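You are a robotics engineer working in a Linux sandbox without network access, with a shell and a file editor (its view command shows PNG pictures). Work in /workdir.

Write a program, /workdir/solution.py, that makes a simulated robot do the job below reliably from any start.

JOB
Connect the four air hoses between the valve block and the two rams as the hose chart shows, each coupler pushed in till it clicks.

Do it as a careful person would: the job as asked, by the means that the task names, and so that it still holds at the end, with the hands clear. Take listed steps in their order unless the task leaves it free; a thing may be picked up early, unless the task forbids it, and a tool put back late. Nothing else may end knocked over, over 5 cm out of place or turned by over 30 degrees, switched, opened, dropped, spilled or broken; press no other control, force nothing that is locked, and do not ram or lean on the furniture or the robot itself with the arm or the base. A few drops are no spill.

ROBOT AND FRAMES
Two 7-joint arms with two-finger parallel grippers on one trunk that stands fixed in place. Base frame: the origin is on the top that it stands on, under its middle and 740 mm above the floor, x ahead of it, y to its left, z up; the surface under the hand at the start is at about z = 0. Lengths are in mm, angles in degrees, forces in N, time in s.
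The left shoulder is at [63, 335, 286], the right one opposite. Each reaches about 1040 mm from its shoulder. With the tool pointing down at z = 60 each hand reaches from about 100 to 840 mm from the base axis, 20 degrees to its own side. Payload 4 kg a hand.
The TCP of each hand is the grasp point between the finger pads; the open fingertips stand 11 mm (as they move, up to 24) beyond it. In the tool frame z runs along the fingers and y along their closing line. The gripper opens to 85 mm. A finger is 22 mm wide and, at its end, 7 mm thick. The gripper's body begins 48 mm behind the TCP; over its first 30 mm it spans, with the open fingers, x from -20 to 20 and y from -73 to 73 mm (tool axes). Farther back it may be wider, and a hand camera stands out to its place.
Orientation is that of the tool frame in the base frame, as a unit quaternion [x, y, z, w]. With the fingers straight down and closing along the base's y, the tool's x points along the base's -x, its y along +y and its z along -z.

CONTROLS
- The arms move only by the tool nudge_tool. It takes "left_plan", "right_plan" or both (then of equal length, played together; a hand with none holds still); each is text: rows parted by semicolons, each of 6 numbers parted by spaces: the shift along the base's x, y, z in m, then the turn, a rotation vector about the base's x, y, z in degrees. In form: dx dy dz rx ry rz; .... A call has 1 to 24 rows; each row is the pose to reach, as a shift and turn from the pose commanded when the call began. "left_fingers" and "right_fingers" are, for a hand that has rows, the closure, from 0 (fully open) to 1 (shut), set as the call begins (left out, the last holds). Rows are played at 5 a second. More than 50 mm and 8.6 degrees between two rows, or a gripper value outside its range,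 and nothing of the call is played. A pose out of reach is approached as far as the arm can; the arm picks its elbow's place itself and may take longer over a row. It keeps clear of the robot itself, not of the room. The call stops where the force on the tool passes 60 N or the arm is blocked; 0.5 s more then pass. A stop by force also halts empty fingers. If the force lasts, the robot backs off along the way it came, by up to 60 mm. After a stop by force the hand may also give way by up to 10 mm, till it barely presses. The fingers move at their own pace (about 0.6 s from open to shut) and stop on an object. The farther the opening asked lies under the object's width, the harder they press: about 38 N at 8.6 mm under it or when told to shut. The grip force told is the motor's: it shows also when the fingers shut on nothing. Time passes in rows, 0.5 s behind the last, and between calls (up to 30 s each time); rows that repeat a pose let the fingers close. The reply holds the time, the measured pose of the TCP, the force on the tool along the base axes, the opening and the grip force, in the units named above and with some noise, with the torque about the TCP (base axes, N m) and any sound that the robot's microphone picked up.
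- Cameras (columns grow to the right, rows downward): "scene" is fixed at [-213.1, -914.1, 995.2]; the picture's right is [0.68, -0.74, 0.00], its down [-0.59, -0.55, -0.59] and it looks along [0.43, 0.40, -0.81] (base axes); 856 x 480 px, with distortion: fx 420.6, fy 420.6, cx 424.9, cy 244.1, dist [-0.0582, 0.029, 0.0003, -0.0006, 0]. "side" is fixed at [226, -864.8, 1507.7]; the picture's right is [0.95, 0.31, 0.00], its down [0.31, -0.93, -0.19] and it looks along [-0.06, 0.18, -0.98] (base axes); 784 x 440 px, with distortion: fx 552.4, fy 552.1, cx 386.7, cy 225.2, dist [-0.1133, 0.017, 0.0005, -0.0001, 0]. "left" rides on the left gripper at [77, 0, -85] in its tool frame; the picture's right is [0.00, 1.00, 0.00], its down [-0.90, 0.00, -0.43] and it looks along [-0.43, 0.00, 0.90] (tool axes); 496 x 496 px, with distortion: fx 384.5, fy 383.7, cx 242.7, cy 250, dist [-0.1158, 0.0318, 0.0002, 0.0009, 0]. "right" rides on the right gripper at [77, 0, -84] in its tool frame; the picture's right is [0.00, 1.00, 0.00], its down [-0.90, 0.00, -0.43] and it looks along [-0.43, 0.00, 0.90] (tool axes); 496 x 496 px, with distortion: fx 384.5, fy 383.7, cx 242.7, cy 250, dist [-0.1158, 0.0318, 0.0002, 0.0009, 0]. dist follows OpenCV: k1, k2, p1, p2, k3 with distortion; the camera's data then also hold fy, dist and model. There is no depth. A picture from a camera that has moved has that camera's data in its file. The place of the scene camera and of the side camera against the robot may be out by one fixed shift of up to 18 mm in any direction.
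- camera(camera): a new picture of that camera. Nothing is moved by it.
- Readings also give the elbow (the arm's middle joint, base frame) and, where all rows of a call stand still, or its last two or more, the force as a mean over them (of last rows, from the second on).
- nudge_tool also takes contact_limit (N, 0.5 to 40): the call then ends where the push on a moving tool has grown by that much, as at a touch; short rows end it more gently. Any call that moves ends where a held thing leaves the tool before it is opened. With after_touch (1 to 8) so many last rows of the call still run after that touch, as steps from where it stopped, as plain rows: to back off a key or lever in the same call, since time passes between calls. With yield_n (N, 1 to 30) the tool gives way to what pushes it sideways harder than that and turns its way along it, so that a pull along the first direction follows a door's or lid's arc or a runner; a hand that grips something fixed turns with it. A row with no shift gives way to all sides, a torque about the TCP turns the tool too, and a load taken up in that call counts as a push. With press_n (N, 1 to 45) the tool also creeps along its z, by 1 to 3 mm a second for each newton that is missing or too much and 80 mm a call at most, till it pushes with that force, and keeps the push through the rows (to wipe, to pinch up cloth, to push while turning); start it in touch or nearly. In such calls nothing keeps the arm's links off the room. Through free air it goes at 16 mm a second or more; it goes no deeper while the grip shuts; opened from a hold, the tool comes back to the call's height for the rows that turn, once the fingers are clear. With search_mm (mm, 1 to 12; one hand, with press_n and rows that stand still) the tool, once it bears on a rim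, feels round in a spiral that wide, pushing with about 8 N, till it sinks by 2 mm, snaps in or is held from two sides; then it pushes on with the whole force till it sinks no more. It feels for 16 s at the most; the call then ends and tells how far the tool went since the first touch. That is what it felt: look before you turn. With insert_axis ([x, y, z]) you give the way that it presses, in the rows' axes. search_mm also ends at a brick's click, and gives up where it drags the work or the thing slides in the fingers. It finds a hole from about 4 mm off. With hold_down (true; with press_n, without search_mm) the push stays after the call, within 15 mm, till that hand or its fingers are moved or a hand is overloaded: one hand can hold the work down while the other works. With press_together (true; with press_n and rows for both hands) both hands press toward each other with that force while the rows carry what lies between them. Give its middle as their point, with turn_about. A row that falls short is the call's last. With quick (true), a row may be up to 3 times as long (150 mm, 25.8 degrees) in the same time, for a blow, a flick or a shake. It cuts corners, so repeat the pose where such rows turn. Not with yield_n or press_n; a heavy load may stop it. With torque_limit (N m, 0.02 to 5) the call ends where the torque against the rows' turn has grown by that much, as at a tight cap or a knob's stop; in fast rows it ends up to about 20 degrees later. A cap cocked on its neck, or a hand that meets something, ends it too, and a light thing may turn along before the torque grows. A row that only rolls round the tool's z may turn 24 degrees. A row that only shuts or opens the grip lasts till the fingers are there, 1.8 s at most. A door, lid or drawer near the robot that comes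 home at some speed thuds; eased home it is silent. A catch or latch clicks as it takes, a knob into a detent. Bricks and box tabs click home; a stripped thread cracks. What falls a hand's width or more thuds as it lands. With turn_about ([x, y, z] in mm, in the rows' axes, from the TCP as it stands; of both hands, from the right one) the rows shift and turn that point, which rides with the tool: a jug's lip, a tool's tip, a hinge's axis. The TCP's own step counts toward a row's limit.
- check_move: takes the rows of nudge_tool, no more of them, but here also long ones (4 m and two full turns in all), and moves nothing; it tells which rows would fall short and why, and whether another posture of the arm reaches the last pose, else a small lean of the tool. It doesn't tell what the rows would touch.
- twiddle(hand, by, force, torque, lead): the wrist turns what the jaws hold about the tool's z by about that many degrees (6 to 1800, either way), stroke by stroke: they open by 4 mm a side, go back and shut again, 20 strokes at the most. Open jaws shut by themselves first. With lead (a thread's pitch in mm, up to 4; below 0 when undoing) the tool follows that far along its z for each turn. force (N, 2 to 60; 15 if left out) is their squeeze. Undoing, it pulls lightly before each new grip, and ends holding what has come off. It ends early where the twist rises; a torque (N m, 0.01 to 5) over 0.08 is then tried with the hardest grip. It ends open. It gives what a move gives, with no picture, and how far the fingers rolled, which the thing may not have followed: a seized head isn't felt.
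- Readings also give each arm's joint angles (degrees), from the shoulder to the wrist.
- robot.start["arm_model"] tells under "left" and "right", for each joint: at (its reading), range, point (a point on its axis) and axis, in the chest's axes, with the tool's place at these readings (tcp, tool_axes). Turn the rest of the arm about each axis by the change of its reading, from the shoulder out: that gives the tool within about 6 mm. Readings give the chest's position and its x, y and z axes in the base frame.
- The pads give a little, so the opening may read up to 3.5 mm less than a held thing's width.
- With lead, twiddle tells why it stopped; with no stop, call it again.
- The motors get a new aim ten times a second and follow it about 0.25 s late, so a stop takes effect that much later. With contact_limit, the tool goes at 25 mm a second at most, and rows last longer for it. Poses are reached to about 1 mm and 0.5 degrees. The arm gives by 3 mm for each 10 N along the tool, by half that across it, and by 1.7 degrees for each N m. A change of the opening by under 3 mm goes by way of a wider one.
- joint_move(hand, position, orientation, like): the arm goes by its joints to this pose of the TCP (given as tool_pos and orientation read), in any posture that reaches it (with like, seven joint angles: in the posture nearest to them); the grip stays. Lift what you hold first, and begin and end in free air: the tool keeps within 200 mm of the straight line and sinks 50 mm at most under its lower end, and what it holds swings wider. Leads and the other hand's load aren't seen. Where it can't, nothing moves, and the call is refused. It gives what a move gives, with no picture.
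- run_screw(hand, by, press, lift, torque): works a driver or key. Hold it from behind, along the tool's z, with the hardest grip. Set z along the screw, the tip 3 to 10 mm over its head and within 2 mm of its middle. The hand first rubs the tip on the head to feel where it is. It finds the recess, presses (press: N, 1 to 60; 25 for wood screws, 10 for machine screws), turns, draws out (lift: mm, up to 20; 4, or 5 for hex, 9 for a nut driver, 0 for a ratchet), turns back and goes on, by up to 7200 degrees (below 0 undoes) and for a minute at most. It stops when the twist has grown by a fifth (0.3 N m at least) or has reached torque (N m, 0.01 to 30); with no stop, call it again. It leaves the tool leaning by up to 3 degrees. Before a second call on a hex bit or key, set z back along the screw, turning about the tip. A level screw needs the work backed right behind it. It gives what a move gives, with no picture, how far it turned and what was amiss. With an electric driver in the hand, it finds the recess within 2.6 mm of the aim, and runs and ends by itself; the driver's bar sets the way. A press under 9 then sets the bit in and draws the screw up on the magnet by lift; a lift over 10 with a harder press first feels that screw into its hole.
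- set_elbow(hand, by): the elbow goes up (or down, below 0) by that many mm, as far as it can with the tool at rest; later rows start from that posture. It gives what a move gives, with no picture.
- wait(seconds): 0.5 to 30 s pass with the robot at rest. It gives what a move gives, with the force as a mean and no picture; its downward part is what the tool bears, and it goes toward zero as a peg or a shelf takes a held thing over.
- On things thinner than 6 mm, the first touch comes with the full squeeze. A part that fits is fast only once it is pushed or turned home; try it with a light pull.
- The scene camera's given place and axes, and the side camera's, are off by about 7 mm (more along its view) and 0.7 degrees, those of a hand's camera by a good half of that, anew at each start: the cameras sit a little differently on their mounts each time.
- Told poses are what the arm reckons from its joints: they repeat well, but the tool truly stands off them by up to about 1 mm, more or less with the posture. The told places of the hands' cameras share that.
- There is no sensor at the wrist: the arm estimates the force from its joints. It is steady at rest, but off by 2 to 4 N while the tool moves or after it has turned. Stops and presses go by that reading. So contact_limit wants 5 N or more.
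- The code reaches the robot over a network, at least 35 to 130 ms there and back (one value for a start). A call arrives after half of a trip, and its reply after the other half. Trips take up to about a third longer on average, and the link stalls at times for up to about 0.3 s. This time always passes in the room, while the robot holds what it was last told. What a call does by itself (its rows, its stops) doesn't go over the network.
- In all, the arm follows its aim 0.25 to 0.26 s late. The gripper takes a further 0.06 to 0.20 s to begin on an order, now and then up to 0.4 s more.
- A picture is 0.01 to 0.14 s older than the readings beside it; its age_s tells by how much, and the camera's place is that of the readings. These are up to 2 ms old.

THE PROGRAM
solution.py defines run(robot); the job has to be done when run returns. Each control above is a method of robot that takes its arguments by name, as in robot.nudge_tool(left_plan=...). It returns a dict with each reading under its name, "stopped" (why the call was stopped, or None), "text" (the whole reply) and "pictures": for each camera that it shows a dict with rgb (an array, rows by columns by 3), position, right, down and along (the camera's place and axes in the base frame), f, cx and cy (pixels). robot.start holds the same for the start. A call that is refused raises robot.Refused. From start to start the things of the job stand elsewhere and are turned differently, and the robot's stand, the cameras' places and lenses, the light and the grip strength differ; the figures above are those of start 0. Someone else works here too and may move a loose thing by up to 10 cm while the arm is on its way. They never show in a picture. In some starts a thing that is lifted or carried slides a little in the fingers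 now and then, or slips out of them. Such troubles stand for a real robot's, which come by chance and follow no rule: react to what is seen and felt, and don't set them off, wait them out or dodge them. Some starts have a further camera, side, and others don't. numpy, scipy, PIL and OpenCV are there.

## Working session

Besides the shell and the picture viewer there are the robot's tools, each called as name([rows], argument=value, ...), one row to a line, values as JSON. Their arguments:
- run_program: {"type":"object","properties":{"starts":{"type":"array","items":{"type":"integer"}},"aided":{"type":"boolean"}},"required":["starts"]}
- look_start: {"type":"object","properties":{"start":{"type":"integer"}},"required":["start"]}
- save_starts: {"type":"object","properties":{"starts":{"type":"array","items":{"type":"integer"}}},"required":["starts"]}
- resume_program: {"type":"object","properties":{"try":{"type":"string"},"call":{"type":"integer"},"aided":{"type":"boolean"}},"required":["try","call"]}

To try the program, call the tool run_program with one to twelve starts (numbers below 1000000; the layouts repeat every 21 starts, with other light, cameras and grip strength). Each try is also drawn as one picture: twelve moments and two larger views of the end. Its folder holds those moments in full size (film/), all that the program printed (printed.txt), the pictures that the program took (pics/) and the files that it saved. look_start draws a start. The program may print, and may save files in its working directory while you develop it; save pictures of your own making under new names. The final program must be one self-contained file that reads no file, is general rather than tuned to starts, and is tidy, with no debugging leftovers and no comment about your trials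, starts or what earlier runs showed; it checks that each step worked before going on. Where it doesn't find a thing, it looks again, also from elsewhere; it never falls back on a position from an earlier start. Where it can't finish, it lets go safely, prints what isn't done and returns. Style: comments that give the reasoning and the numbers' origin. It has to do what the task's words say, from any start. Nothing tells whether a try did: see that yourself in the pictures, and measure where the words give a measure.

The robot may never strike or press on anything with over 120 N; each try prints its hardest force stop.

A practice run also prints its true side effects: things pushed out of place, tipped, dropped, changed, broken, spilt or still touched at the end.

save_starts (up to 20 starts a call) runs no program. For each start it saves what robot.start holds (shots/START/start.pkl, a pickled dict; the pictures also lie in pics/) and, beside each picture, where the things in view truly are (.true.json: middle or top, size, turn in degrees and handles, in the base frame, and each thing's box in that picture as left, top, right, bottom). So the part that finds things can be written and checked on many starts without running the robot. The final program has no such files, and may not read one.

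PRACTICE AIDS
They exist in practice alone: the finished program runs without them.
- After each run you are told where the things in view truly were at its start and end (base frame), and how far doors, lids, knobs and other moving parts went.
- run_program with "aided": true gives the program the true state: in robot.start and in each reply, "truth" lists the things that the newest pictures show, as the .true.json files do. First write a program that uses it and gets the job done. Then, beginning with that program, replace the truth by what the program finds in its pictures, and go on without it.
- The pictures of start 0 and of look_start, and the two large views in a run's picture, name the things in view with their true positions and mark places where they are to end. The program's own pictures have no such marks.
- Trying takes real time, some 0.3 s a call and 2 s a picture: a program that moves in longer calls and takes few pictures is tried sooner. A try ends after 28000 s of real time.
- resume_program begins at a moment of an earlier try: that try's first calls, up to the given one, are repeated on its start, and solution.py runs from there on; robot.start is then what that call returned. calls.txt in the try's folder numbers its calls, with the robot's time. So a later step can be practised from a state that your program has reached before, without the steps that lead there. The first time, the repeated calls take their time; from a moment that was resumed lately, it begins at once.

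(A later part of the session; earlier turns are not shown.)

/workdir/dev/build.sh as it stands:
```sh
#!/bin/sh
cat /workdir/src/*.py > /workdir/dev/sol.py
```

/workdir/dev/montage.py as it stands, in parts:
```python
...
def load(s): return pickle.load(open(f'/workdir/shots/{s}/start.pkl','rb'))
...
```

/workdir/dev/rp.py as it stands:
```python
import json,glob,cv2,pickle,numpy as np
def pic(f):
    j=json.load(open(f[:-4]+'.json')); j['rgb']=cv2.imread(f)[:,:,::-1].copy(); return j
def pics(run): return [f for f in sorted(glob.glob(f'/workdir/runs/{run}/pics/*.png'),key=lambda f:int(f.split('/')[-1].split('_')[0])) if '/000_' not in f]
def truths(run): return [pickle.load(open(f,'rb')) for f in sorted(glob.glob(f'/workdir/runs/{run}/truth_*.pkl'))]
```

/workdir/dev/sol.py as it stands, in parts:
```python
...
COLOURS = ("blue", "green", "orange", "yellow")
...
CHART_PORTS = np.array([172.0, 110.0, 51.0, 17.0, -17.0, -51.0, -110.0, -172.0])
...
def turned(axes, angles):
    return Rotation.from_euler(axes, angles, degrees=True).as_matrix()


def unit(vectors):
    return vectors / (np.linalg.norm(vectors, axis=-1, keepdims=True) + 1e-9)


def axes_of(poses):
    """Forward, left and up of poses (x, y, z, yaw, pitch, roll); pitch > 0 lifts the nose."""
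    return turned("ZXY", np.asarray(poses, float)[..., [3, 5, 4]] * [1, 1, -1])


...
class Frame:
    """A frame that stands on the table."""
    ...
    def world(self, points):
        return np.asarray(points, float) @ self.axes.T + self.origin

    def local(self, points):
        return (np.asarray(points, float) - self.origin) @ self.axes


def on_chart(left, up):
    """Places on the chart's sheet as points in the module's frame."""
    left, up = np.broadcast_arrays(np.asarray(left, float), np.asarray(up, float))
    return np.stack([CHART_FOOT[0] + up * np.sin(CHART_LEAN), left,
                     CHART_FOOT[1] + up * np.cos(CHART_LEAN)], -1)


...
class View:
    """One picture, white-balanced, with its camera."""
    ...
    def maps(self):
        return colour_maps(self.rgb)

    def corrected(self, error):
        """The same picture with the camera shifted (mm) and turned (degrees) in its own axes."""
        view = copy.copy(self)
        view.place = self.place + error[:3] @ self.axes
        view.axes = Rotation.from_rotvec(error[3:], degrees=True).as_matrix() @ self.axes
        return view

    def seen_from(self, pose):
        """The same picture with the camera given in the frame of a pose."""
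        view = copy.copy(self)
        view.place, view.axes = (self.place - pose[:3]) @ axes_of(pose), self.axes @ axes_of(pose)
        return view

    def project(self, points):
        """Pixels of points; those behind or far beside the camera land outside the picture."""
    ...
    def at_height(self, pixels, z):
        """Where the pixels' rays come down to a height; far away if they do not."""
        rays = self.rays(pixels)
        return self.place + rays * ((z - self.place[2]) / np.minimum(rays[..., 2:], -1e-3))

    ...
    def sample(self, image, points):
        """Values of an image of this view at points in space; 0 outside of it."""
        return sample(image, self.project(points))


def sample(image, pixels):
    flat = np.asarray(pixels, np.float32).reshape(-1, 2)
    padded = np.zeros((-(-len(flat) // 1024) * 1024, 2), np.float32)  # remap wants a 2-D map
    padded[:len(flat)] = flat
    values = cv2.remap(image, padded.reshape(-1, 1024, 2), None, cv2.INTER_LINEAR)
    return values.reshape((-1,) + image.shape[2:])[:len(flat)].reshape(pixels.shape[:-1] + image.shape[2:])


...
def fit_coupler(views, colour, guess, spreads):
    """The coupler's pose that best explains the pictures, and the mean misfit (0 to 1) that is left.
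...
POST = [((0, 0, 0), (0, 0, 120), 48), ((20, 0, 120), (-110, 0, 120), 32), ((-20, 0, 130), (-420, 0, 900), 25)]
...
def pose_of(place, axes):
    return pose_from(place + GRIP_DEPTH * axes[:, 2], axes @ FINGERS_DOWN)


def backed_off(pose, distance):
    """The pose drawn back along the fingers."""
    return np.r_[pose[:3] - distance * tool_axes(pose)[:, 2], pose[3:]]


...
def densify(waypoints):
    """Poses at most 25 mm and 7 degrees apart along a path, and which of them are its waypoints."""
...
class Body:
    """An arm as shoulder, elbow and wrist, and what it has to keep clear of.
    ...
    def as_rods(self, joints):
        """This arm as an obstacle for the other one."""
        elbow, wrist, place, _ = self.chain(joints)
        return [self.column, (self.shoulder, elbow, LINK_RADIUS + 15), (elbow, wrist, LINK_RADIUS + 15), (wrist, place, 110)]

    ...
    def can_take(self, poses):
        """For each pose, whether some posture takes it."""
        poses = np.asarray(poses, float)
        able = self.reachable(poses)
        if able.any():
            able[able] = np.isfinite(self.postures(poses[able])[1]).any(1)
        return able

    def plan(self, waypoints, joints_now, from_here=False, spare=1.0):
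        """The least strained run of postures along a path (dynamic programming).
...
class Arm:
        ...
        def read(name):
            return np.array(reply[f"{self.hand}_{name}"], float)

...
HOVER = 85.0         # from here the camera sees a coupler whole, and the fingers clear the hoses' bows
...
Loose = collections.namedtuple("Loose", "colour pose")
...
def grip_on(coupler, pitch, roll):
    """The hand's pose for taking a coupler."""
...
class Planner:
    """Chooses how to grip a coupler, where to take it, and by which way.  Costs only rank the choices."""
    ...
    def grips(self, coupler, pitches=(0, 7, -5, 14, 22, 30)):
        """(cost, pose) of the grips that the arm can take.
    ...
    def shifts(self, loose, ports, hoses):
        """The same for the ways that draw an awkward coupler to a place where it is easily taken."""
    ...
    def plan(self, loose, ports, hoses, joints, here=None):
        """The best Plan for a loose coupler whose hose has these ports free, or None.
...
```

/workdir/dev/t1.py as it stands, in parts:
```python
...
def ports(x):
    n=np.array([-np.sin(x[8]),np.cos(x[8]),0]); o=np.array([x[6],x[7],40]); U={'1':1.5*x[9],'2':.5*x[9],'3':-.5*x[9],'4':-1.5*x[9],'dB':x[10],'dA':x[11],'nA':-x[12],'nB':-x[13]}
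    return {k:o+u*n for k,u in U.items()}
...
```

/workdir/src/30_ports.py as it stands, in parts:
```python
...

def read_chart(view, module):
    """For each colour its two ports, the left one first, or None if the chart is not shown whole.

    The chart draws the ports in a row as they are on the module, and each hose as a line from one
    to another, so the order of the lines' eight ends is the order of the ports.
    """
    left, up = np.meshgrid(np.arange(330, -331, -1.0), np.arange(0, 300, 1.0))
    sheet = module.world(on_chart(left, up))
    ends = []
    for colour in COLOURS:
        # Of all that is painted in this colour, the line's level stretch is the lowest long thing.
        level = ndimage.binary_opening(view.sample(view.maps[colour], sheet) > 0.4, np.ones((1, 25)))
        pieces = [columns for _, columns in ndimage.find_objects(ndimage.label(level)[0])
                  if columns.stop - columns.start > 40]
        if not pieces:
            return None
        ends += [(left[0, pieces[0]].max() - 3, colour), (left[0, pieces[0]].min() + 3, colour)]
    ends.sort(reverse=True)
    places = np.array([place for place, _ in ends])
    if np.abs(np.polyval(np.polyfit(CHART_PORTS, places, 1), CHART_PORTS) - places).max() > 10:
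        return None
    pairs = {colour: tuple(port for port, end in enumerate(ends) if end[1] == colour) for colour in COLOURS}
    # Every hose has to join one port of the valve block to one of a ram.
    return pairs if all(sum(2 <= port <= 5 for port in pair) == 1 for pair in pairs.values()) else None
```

```bash
cd /workdir; cat dev/t10.py | head -40; cat > dev/t12.py <<'EOF'
import sys; sys.path.insert(0,'/workdir/dev')
import pickle,numpy as np,sol
from sol import *
np.set_printoptions(precision=0,suppress=True,linewidth=200)
start=pickle.load(open('/workdir/shots/7/start.pkl','rb'))
for my,ends in ((-550,[(-152,330,112),(-36,0,-71)]),(-500,[(-153,334,106),(-34,6,-66)]),(-500,[(-137,330,110),(-23,-1,-72)]),(-450,[(-142,289,107),(-38,-45,-73)]),(-450,[(-113,20,-86),(-90,388,95)])):
    b=Body(start,'right'); m=Frame(319.5,my,0); b.module=m
    print('module',my,'column',m.local(b.shoulder))
    for x,y,yaw in ends:
        c=np.r_[m.world([x,y,8]),yaw,0,0]
        for off in (0,15,-15,30,-30,45,-45,180,160,200):
            ok=[(p,r) for p in (0,10,-10,20,-20,30,-30,40,-40) for r in (0,8,-8) if b.can_take([backed_off(grip_on(c+[0,0,0,off,0,0],p,r),l) for l in (0,HOVER)]).all()]
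            if ok: print('  ',(x,y,yaw),off,ok[:8])
EOF
python3 dev/t12.py
```

```text
# offline: planner on every layout, from the true coupler places
import sys,time,pickle; sys.path.insert(0,'/workdir/dev')
from sol import *; from montage import load; from truth import truth
np.set_printoptions(precision=0,suppress=True,linewidth=200)
fr=pickle.load(open('/workdir/dev/frames.pkl','rb'))
pairs={'blue':(1,2),'green':(0,4),'orange':(3,6),'yellow':(5,7)}
for s in map(int,sys.argv[1:]):
    d=load(s); m=Frame(*fr[s]); hand='right' if m.origin[1]<0 else 'left'
    b=Body(d,hand); b.module=m; P=Planner(b,m,pairs); T=truth(s); q=np.array(d[hand+'_joint angles']); out=[]; t0=time.time()
    for c in COLOURS:
        h=[t for t in T if t['name']==c+' air hose']
        for t in T:
            if t['name']==c+' coupler':
                yaw=yaw_of(np.array(t['centre'])-h[0]['centre']); pose=np.r_[t['centre']-8.5*heading(yaw),yaw,0,0]
                pl=P.plan(Loose(c,pose),pairs[c],{},q)
                out.append(f"{c[0]}{m.local(pose[:3])[:2]}:"+(f"{pl.cost:.0f}/p{pl.port}/r{pl.roll}" if pl else ('-' if not P.grips(pose) else 'NOWAY')))
    print(s,' '.join(out),f'{time.time()-t0:.0f}s',flush=True)
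module -550 column [-260.  220.  286.]
   (-152, 330, 112) 0 [(-30, 0), (-30, 8), (-40, 0), (-40, 8), (-40, -8)]
   (-152, 330, 112) 15 [(-30, 8), (40, 8), (-40, 0), (-40, 8)]
   (-152, 330, 112) -15 [(-20, 8), (-30, 0), (-30, 8), (-30, -8), (-40, 0), (-40, 8), (-40, -8)]
   (-152, 330, 112) 30 [(30, 8), (40, 0), (40, 8), (-40, 8)]
   (-152, 330, 112) -30 [(-20, 8), (-30, 0), (-30, 8), (-30, -8), (-40, 0), (-40, 8), (-40, -8)]
   (-152, 330, 112) 45 [(30, 0), (30, 8), (40, 0), (40, -8)]
   (-152, 330, 112) -45 [(-20, 0), (-20, 8), (-30, 0), (-30, 8), (-30, -8), (-40, 0), (-40, 8), (-40, -8)]
   (-152, 330, 112) 180 [(30, 0), (30, -8), (40, 0), (40, -8)]
   (-152, 330, 112) 160 [(20, -8), (30, 0), (30, 8), (30, -8), (40, 0), (40, 8), (40, -8)]
   (-152, 330, 112) 200 [(30, -8), (-40, -8)]
   (-36, 0, -71) 30 [(10, 8)]
   (-36, 0, -71) 45 [(0, 8), (10, 0), (10, 8)]
   (-36, 0, -71) -45 [(-20, 8), (-30, 8), (-40, 8)]
module -500 column [-260.  170.  286.]
   (-153, 334, 106) 0 [(-10, 8), (-20, 0), (-20, 8), (-20, -8), (-30, 0), (-30, 8), (-30, -8), (-40, 0)]
   (-153, 334, 106) 15 [(-10, 8), (-20, 0), (-20, 8), (-30, 0), (-30, 8), (-30, -8), (-40, 8)]
   (-153, 334, 106) -15 [(-10, 8), (-20, 0), (-20, 8), (-20, -8), (-30, 0), (-30, 8), (-30, -8), (-40, 0)]
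   (-153, 334, 106) 30 [(-20, 8), (30, 8), (-30, 0), (-30, 8), (40, 8)]
   (-153, 334, 106) -30 [(-10, 8), (-20, 0), (-20, 8), (-20, -8), (-30, 0), (-30, 8), (-30, -8), (-40, 0)]
   (-153, 334, 106) 45 [(20, 8), (-20, 8), (30, 0), (30, 8), (-30, 8), (40, 0), (40, -8)]
   (-153, 334, 106) -45 [(-10, 8), (-20, 0), (-20, 8), (-20, -8), (-30, 0), (-30, 8), (-30, -8), (-40, 0)]
   (-153, 334, 106) 180 [(10, -8), (20, 0), (20, 8), (20, -8), (30, 0), (30, 8), (30, -8), (40, 0)]
   (-153, 334, 106) 160 [(10, -8), (20, 0), (20, 8), (20, -8), (30, 0), (30, 8), (30, -8), (40, 0)]
   (-153, 334, 106) 200 [(10, -8), (20, -8), (-40, -8)]
   (-34, 6, -66) 45 [(0, 8)]
   (-34, 6, -66) -45 [(-40, 8)]
module -500 column [-260.  170.  286.]
   (-137, 330, 110) 0 [(-10, 8), (-20, 0), (-20, 8), (-30, 0), (-30, 8), (-30, -8), (-40, 0), (-40, 8)]
   (-137, 330, 110) 15 [(-10, 8), (-20, 0), (-20, 8), (-30, 0), (-30, 8), (-30, -8), (40, 8), (-40, 0)]
   (-137, 330, 110) -15 [(-10, 8), (-20, 0), (-20, 8), (-20, -8), (-30, 0), (-30, 8), (-30, -8), (-40, 0)]
   (-137, 330, 110) 30 [(20, 8), (-20, 8), (30, 8), (-30, 0), (-30, 8), (40, -8)]
   (-137, 330, 110) -30 [(-10, 8), (-20, 0), (-20, 8), (-20, -8), (-30, 0), (-30, 8), (-30, -8), (-40, 0)]
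   (-137, 330, 110) 45 [(10, 8), (20, 8), (30, 0), (30, 8), (-30, 8)]
   (-137, 330, 110) -45 [(-10, 0), (-10, 8), (-20, 0), (-20, 8), (-20, -8), (-30, 0), (-30, 8), (-30, -8)]
   (-137, 330, 110) 180 [(10, -8), (20, 0), (20, -8), (30, 0), (30, 8), (30, -8), (40, 0), (40, -8)]
   (-137, 330, 110) 160 [(10, -8), (20, 0), (20, 8), (20, -8), (30, 0), (30, 8), (30, -8), (40, 0)]
   (-137, 330, 110) 200 [(10, -8), (20, -8), (30, 0), (30, -8), (-30, -8), (-40, 0), (-40, -8)]
module -450 column [-260.  120.  286.]
   (-142, 289, 107) 0 [(-10, 8), (-20, 0), (-20, 8), (-20, -8), (-30, 0), (-30, 8), (-30, -8), (-40, 0)]
   (-142, 289, 107) 15 [(-10, 8), (-20, 0), (-20, 8), (-30, 0), (-30, 8), (-30, -8), (40, 8), (-40, 0)]
   (-142, 289, 107) -15 [(-10, 8), (-20, 0), (-20, 8), (-20, -8), (-30, 0), (-30, 8), (-30, -8), (-40, 0)]
   (-142, 289, 107) 30 [(-10, 8), (20, 8), (-20, 8), (30, 8), (-30, 0), (-30, 8), (40, 0)]
   (-142, 289, 107) -30 [(-10, 0), (-10, 8), (-20, 0), (-20, 8), (-20, -8), (-30, 0), (-30, 8), (-30, -8)]
   (-142, 289, 107) 45 [(10, 8), (20, 8), (-20, 8), (30, 0), (-30, 8)]
   (-142, 289, 107) -45 [(-10, 0), (-10, 8), (-10, -8), (-20, 0), (-20, 8), (-20, -8), (-30, 0), (-30, 8)]
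   (-142, 289, 107) 180 [(10, -8), (20, 0), (20, 8), (20, -8), (30, 0), (30, 8), (30, -8), (40, 0)]
   (-142, 289, 107) 160 [(10, -8), (20, 0), (20, 8), (20, -8), (30, 0), (30, 8), (30, -8), (40, 0)]
   (-142, 289, 107) 200 [(10, -8), (20, 0), (20, -8), (30, -8), (-40, -8)]
   (-38, -45, -73) -30 [(-40, 8)]
   (-38, -45, -73) 45 [(0, 8)]
   (-38, -45, -73) -45 [(-20, 8), (-30, 0), (-30, 8), (-40, 0), (-40, 8)]
module -450 column [-260.  120.  286.]
   (-113, 20, -86) 0 [(-20, 0), (-20, -8), (-30, 0), (-30, 8), (-30, -8), (-40, 0), (-40, 8), (-40, -8)]
   (-113, 20, -86) 15 [(-20, 0), (-20, 8), (-20, -8), (-30, 0), (-30, 8), (-30, -8), (-40, 0), (-40, 8)]
   (-113, 20, -86) -15 [(-20, -8), (-30, 0), (-30, 8), (-30, -8), (-40, 0), (-40, 8), (-40, -8)]
   (-113, 20, -86) 30 [(-20, 0), (-20, 8), (-20, -8), (-30, 0), (-30, 8), (-30, -8), (-40, 0), (-40, 8)]
   (-113, 20, -86) -30 [(-20, -8), (-30, 0), (-30, -8), (-40, 0), (-40, 8), (-40, -8)]
   (-113, 20, -86) 45 [(-20, 0), (-20, 8), (-20, -8), (-30, 0), (-30, 8), (-30, -8), (-40, 0), (-40, 8)]
   (-113, 20, -86) -45 [(30, -8), (-30, -8), (-40, 0), (-40, -8)]
   (-113, 20, -86) 180 [(20, 0), (20, 8), (30, 0), (30, 8), (30, -8), (40, 0), (40, 8), (40, -8)]
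   (-113, 20, -86) 160 [(20, 8), (30, 0), (30, 8), (40, 0), (40, 8), (40, -8), (-40, 8)]
   (-113, 20, -86) 200 [(20, 0), (20, 8), (20, -8), (30, 0), (30, 8), (30, -8), (40, 0), (40, 8)]
   (-90, 388, 95) 0 [(0, 0), (0, 8), (0, -8), (10, 0), (10, 8), (-10, 0), (-10, 8), (-10, -8)]
   (-90, 388, 95) 15 [(0, 0), (0, 8), (0, -8), (10, 0), (10, 8), (-10, 0), (-10, 8), (-10, -8)]
   (-90, 388, 95) -15 [(0, 0), (0, 8), (0, -8), (10, 0), (10, 8), (-10, 0), (-10, 8), (-10, -8)]
   (-90, 388, 95) 30 [(0, 0), (0, 8), (0, -8), (10, 0), (10, 8), (10, -8), (-10, 0), (-10, 8)]
   (-90, 388, 95) -30 [(0, 0), (0, 8), (0, -8), (10, 0), (10, 8), (10, -8), (-10, 0), (-10, 8)]
   (-90, 388, 95) 45 [(0, 0), (0, 8), (0, -8), (10, 0), (10, 8), (10, -8), (-10, 0), (-10, 8)]
   (-90, 388, 95) -45 [(0, 0), (0, 8), (0, -8), (10, 0), (10, 8), (10, -8), (-10, 0), (-10, 8)]
   (-90, 388, 95) 180 [(0, 0), (0, 8), (0, -8), (10, 0), (10, 8), (10, -8), (-10, 0), (-10, -8)]
   (-90, 388, 95) 160 [(0, 0), (0, 8), (0, -8), (10, 0), (10, 8), (10, -8), (-10, 0), (-10, -8)]
   (-90, 388, 95) 200 [(0, 0), (0, 8), (0, -8), (10, 0), (10, 8), (10, -8), (-10, 0), (-10, -8)]
```

```bash
cd /workdir; cat > dev/t13.py <<'EOF'
import sys,time; sys.path.insert(0,'/workdir/dev')
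import pickle,numpy as np,sol
from sol import *
np.set_printoptions(precision=0,suppress=True,linewidth=200)
start=pickle.load(open('/workdir/shots/7/start.pkl','rb'))
pairs={'blue':(1,2),'green':(0,4),'orange':(3,6),'yellow':(5,7)}
b=Body(start,'right'); m=Frame(319.5,-550,0); b.module=m
idle=Body(start,'left'); b.rods=POST+idle.as_rods(np.array([36,-6,50,81,4,103,150.]))
P=Planner(b,m,pairs); q=np.array(start['right_joint angles'])
L=Loose('blue',np.r_[m.world([-152,330,8]),112,0,0])
print([(round(c,1),g[4:]) for c,g in P.grips(L.pose,(0,10,-10,20,-20,30,-30,-40))])
for cost,port,roll,held,way in sorted(P.shifts(L,(1,2),{}),key=lambda o:o[0])[:14]:
    poses,marks=densify(way)
    print(round(cost,1),way[1][4:],m.local(way[-2][:3]),way[-2][3:],''.join('.x'[int(not a)] for a in b.can_take(poses)),marks, b.plan(way,q) is not None)
EOF
python3 dev/t13.py
```

```text
[(6.0, array([-30.,   0.])), (7.9, array([-30.,   5.])), (8.0, array([-40.,   0.])), (9.9, array([-40.,   5.])), (9.9, array([-40.,  -5.])), (10.2, array([-20.,   9.])), (12.2, array([-30.,   9.])), (14.2, array([-40.,   9.])), (14.2, array([-40.,  -9.]))]
```

```bash
cd /workdir; cat > dev/t14.py <<'EOF'
# in-hand fit against the truth, for several depth priors
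import sys,re,pickle; sys.path.insert(0,'/workdir/dev')
import rp; from sol import *
np.set_printoptions(precision=1,suppress=True,linewidth=200)
num=lambda s:np.array([float(v) for v in s.split()])
for run in sys.argv[1:]:
    L=open(f'runs/{run}/log.txt').read().split('\n'); calls=[int(m) for m in re.findall(r'#(\d+) camera',"\n".join(L))]; P=rp.pics(run)
    err=num(re.search(r'^\[.*?\] \S+ \[(.*?)\]',"\n".join(L),re.M)[1])
    for i,l in enumerate(L):
        if l.startswith('held'):
            n=int(re.search(r'#(\d+)',L[i-1])[1]); held=num(re.search(r'held \[(.*?)\]',l)[1]); d=rp.pic(P[calls.index(n)])
            raw=View(d); side=raw.axes[0]; tz=-0.43*raw.axes[1]+0.903*raw.axes[2]; tz=unit(tz); tx=np.cross(side,tz)
            place=num(re.search(r'p=\[(.*?)\]',L[i-2])[1]); pose=pose_of(place,np.c_[tx,side,tz])
            T=[t for t in pickle.load(open(f'runs/{run}/truth_{n:03d}.pkl','rb')) if 'coupler' in t['name']]
            t=min(T,key=lambda t:np.linalg.norm(t['centre']-pose[:3])); col=t['name'].split()[0]
            true=(t['centre']-pose[:3])@axes_of(pose)
            v=raw.corrected(err).seen_from(pose); out=[]
            for sz in (0.15,1,4):
                p,mis=fit_coupler([v],col,held,[3,.05,sz,.3,2]); c=p[:3]+8.5*axes_of(p)[:,0]; out.append(f'{(c-true)[[0,2]]} z{p[2]:.1f} p{p[4]:.0f} m{mis:.3f}')
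            print(run[-2:],n,col[0],true[[0,2]],' | '.join(out))
EOF
python3 dev/t14.py 013_start6 013_start1 013_start12 013_start3; python3 -c "
import pickle
print([x for x in pickle.load(open('runs/013_start6/truth_117.pkl','rb')) if 'green c' in x['name']])"
```

```text
t6 38 o [7.2 0.2] [0.1 0.1] z0.1 p1 m0.029 | [-1.1  1.3] z1.4 p1 m0.026 | [-1.8  2.1] z2.3 p-0 m0.025
t6 63 o [ 7.7 -0.1] [0.3 0. ] z0.1 p-1 m0.034 | [-1.   1.4] z1.5 p-2 m0.031 | [-1.8  2.2] z2.5 p-2 m0.030
t6 92 g [8.7 0.4] [-1.  -0.5] z-0.0 p-0 m0.036 | [-0.9 -0.6] z-0.1 p-0 m0.036 | [-0.6 -0.9] z-0.4 p-0 m0.037
t6 125 g [  7.9 -12.2] [-6.5  7.1] z-1.6 p-24 m0.059 | [-3.2  2.9] z-6.1 p-22 m0.044 | [ 1.3 -2.6] z-12.1 p-18 m0.041
t6 151 g [ 7.  -4.1] [-1.1  0.4] z-1.4 p-16 m0.044 | [-0.8  0. ] z-1.8 p-15 m0.044 | [-0.1 -0.7] z-2.6 p-15 m0.045
t6 180 b [7.9 0.4] [ 0.4 -0.3] z0.1 p0 m0.034 | [-0.4  0.5] z0.9 p-0 m0.033 | [-0.9  1. ] z1.4 p-0 m0.032
t6 206 b [ 8.6 -0. ] [-0.3  0. ] z0.0 p-0 m0.028 | [-0.5  0.2] z0.3 p-0 m0.028 | [-0.7  0.4] z0.5 p-1 m0.028
t6 234 y [6.8 0.7] [ 0.9 -0.6] z0.0 p1 m0.044 | [ 0.7 -0.3] z0.3 p0 m0.043 | [ 0.4 -0.1] z0.6 p0 m0.043
t6 259 y [ 7.5 -0.1] [ 0.4 -0. ] z0.0 p-1 m0.045 | [0.3 0. ] z0.0 p-1 m0.045 | [ 0.5 -0.1] z-0.1 p-1 m0.044
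t1 42 y [8.1 0.8] [ 0.6 -1. ] z-0.0 p-1 m0.063 | [ 1.2 -1.7] z-0.8 p-1 m0.063 | [ 2.2 -2.7] z-1.9 p-0 m0.063
t1 69 y [ 8.9 -0.3] [0.7 0.2] z-0.0 p-0 m0.058 | [ 1.4 -0.6] z-1.0 p0 m0.057 | [ 2.2 -1.5] z-1.9 p1 m0.057
t1 99 o [10.   0.2] [-0.4 -0.2] z0.0 p0 m0.043 | [-0.7  0.1] z0.3 p-0 m0.043 | [-1.1  0.6] z0.8 p-0 m0.043
t1 124 o [14.  -0.2] [-1.5  0.5] z0.0 p2 m0.195 | [-1.7  0.7] z0.2 p2 m0.196 | [-1.5  0.5] z-0.0 p2 m0.198
t1 155 b [9.  0.6] [-0.1 -0.2] z-0.2 p5 m0.041 | [ 0.6 -1. ] z-1.1 p5 m0.040 | [ 1.3 -1.9] z-2.0 p6 m0.040
t1 181 b [10.1 -0. ] [-0.5 -0. ] z-0.0 p-0 m0.036 | [-0.2 -0.4] z-0.4 p-0 m0.036 | [ 0.3 -0.9] z-1.0 p0 m0.036
t1 210 g [ 9.8 -0.7] [-0.9  0.6] z-0.1 p-1 m0.069 | [ 0.9 -1.4] z-2.2 p0 m0.066 | [ 3.5 -4.3] z-5.4 p2 m0.066
t1 235 g [10.6  0.1] [-1.2  0.3] z-0.3 p4 m0.053 | [ 0.2 -1.4] z-2.0 p5 m0.050 | [ 2.  -3.4] z-4.2 p6 m0.049
12 38 o [ 8.  -0.1] [-0.3  0.2] z0.1 p0 m0.030 | [-1.3  1.2] z1.2 p-1 m0.028 | [-2.2  2.3] z2.4 p-1 m0.027
12 63 o [8.2 0.4] [ 0.4 -0.3] z0.0 p1 m0.034 | [-0.3  0.5] z0.9 p0 m0.034 | [-1.2  1.5] z1.9 p-0 m0.033
12 93 y [5.9 0.3] [1.3 0.1] z-0.2 p4 m0.056 | [ 1.5 -0.2] z-0.4 p4 m0.056 | [ 1.7 -0.5] z-0.8 p4 m0.057
12 119 y [9.  0.1] [ 1.  -0.2] z-0.0 p-0 m0.048 | [ 1.5 -0.7] z-0.6 p-0 m0.048 | [ 1.9 -1.1] z-1.1 p0 m0.048
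12 148 b [7.8 0.4] [ 1.1 -0.4] z0.0 p-0 m0.020 | [0.7 0.1] z0.6 p-0 m0.020 | [0.3 0.5] z1.0 p-1 m0.020
12 173 b [8.5 0.2] [ 0.1 -0.3] z-0.0 p-1 m0.026 | [ 0.3 -0.5] z-0.3 p-1 m0.026 | [ 0.6 -0.8] z-0.6 p-0 m0.026
12 202 g [ 9.  -0.4] [0.3 0.2] z-0.0 p-1 m0.032 | [ 1.1 -0.6] z-1.0 p-0 m0.031 | [ 2.  -1.6] z-2.0 p0 m0.031
12 227 g [ 6.6 -3. ] [-0.7 -0.4] z-1.4 p-14 m0.037 | [-0.9 -0.2] z-1.2 p-14 m0.037 | [-0.9 -0.2] z-1.1 p-14 m0.037
t3 41 y [7.2 0.2] [ 2.2 -0.4] z-0.1 p-1 m0.064 | [ 3.3 -1.6] z-1.5 p0 m0.062 | [ 4.9 -3.4] z-3.3 p1 m0.061
t3 68 y [8.6 0.5] [ 1.7 -0.6] z-0.0 p0 m0.055 | [ 2.7 -1.7] z-1.2 p0 m0.054 | [ 3.9 -3. ] z-2.6 p1 m0.054
t3 98 b [ 7.6 -2.6] [-0.8  2.7] z-0.4 p3 m0.041 | [1.1 0.4] z-2.8 p4 m0.036 | [ 3.4 -2.1] z-5.5 p5 m0.033
t3 124 b [ 8.3 -2.6] [ 1.1 -0.2] z-3.4 p4 m0.033 | [ 1.8 -1. ] z-4.3 p5 m0.033 | [ 2.4 -1.7] z-5.0 p5 m0.032
t3 153 o [ 8.4 -0.1] [0.8 0.4] z0.0 p1 m0.034 | [0.2 1.1] z0.8 p1 m0.034 | [-0.4  1.8] z1.5 p1 m0.034
t3 184 g [7.9 0.2] [ 0.9 -0.3] z-0.1 p-1 m0.044 | [ 2.5 -2. ] z-1.9 p0 m0.041 | [ 4.2 -3.9] z-3.8 p1 m0.039
[{'name': 'green coupler', 'centre': [364.0, 375.0, 40.0], 'size': [16.0, 16.0, 47.0], 'yaw': 47.0, 'tilt': 90, 'foot_top_z': [31.0, 49.0]}, {'name': 'green coupler', 'centre': [585.0, 14.0, 0.0], 'size': [16.0, 16.0, 47.0], 'yaw': -42.0, 'tilt': 83, 'foot_top_z': [-12.0, 11.0]}]
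```

```bash
cd /workdir; cp -r src /tmp/src_013; python3 - <<'EOF'
p='src/30_ports.py'; s=open(p).read()
a=s.index('def read_chart(')
s=s[:a]+'''def read_chart(view, module):
    """For each colour its two ports, the left one first, or None if the chart is not shown whole.

    The chart draws the ports in a row as they are on the module, and each hose as a line from one
    to another, so the order of the lines' eight ends is the order of the ports.
    """
    left, up = np.meshgrid(np.arange(330, -331, -1.0), np.arange(0, 300, 1.0))
    pivot = on_chart(0, 100) * [1, 1, 0]
    for turn in (0, 7, -7, 14, -14, 21, -21, 28, -28):  # it need not stand square to the module
        sheet = module.world((on_chart(left, up) - pivot) @ turned("z", turn).T + pivot)
        behind = module.local(view.at_height(view.project(sheet[::10, ::10]), 80.0))[..., 0] > 60
        behind = np.kron(behind, np.ones((10, 10), bool))[:left.shape[0], :left.shape[1]]
        ends = []
        for colour in COLOURS:
            # Of all that is painted in this colour, the line's level stretch is the lowest long thing.
            level = ndimage.binary_opening(behind & (view.sample(view.maps[colour], sheet) > 0.4), np.ones((1, 25)))
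            pieces = [left[0, columns] for _, columns in ndimage.find_objects(ndimage.label(level)[0])]
            for piece in [piece for piece in pieces if len(piece) > 40][:1]:
                ends += [(piece.max() - 3, colour), (piece.min() + 3, colour)]
        if len(ends) < 8:
            continue
        places, colours = zip(*sorted(ends, reverse=True))
        misses = np.polyval(np.polyfit(CHART_PORTS, places, 1), CHART_PORTS) - places
        pairs = {colour: tuple(port for port in range(8) if colours[port] == colour) for colour in COLOURS}
        # Every hose has to join one port of the valve block to one of a ram.
        if np.abs(misses).max() < 10 and all(sum(2 <= port <= 5 for port in pair) == 1 for pair in pairs.values()):
            return pairs
    return None


'''
open(p,'w').write(s)
EOF
sh dev/build.sh; cat > dev/t15.py <<'EOF'
import sys,re,time; sys.path.insert(0,'/workdir/dev')
import rp; from sol import *
for run,idx,m in [('013_start2',(0,1,2),(319.5,-500,0)),('013_start10',(0,1,2),(319.5,-500,0))]+[(f'013_start{s}',(0,),None) for s in (1,3,5,6,7,8,9,12)]:
    P=rp.pics(run); L=open(f'runs/{run}/log.txt').read()
    g=re.search(r'module \S+ \(array\(\[(.*?),(.*?),.*?\]\), (\S+)\)',L); M=Frame(float(g[1]),float(g[2]),float(g[3]))
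    for i in idx:
        t=time.time(); print(run,i,read_chart(View(rp.pic(P[i])),M),f'{time.time()-t:.1f}')
EOF
python3 dev/t15.py
```

```text
013_start2 0 {'blue': (1, 2), 'green': (0, 4), 'orange': (3, 6), 'yellow': (5, 7)} 0.8
013_start2 1 {'blue': (1, 2), 'green': (0, 4), 'orange': (3, 6), 'yellow': (5, 7)} 0.7
013_start2 2 {'blue': (1, 2), 'green': (0, 4), 'orange': (3, 6), 'yellow': (5, 7)} 0.6
013_start10 0 None 2.8
013_start10 1 {'blue': (1, 2), 'green': (0, 4), 'orange': (3, 6), 'yellow': (5, 7)} 0.6
013_start10 2 None 2.5
013_start1 0 {'blue': (1, 2), 'green': (0, 4), 'orange': (3, 6), 'yellow': (5, 7)} 0.3
013_start3 0 {'blue': (1, 2), 'green': (0, 4), 'orange': (3, 6), 'yellow': (5, 7)} 0.3
013_start5 0 {'blue': (1, 2), 'green': (0, 4), 'orange': (3, 6), 'yellow': (5, 7)} 0.3
013_start6 0 {'blue': (1, 2), 'green': (0, 4), 'orange': (3, 6), 'yellow': (5, 7)} 0.3
013_start7 0 {'blue': (1, 2), 'green': (0, 4), 'orange': (3, 6), 'yellow': (5, 7)} 0.3
013_start8 0 {'blue': (1, 2), 'green': (0, 4), 'orange': (3, 6), 'yellow': (5, 7)} 0.4
013_start9 0 {'blue': (1, 2), 'green': (0, 4), 'orange': (3, 6), 'yellow': (5, 7)} 0.4
013_start12 0 {'blue': (1, 2), 'green': (0, 4), 'orange': (3, 6), 'yellow': (5, 7)} 0.4
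```

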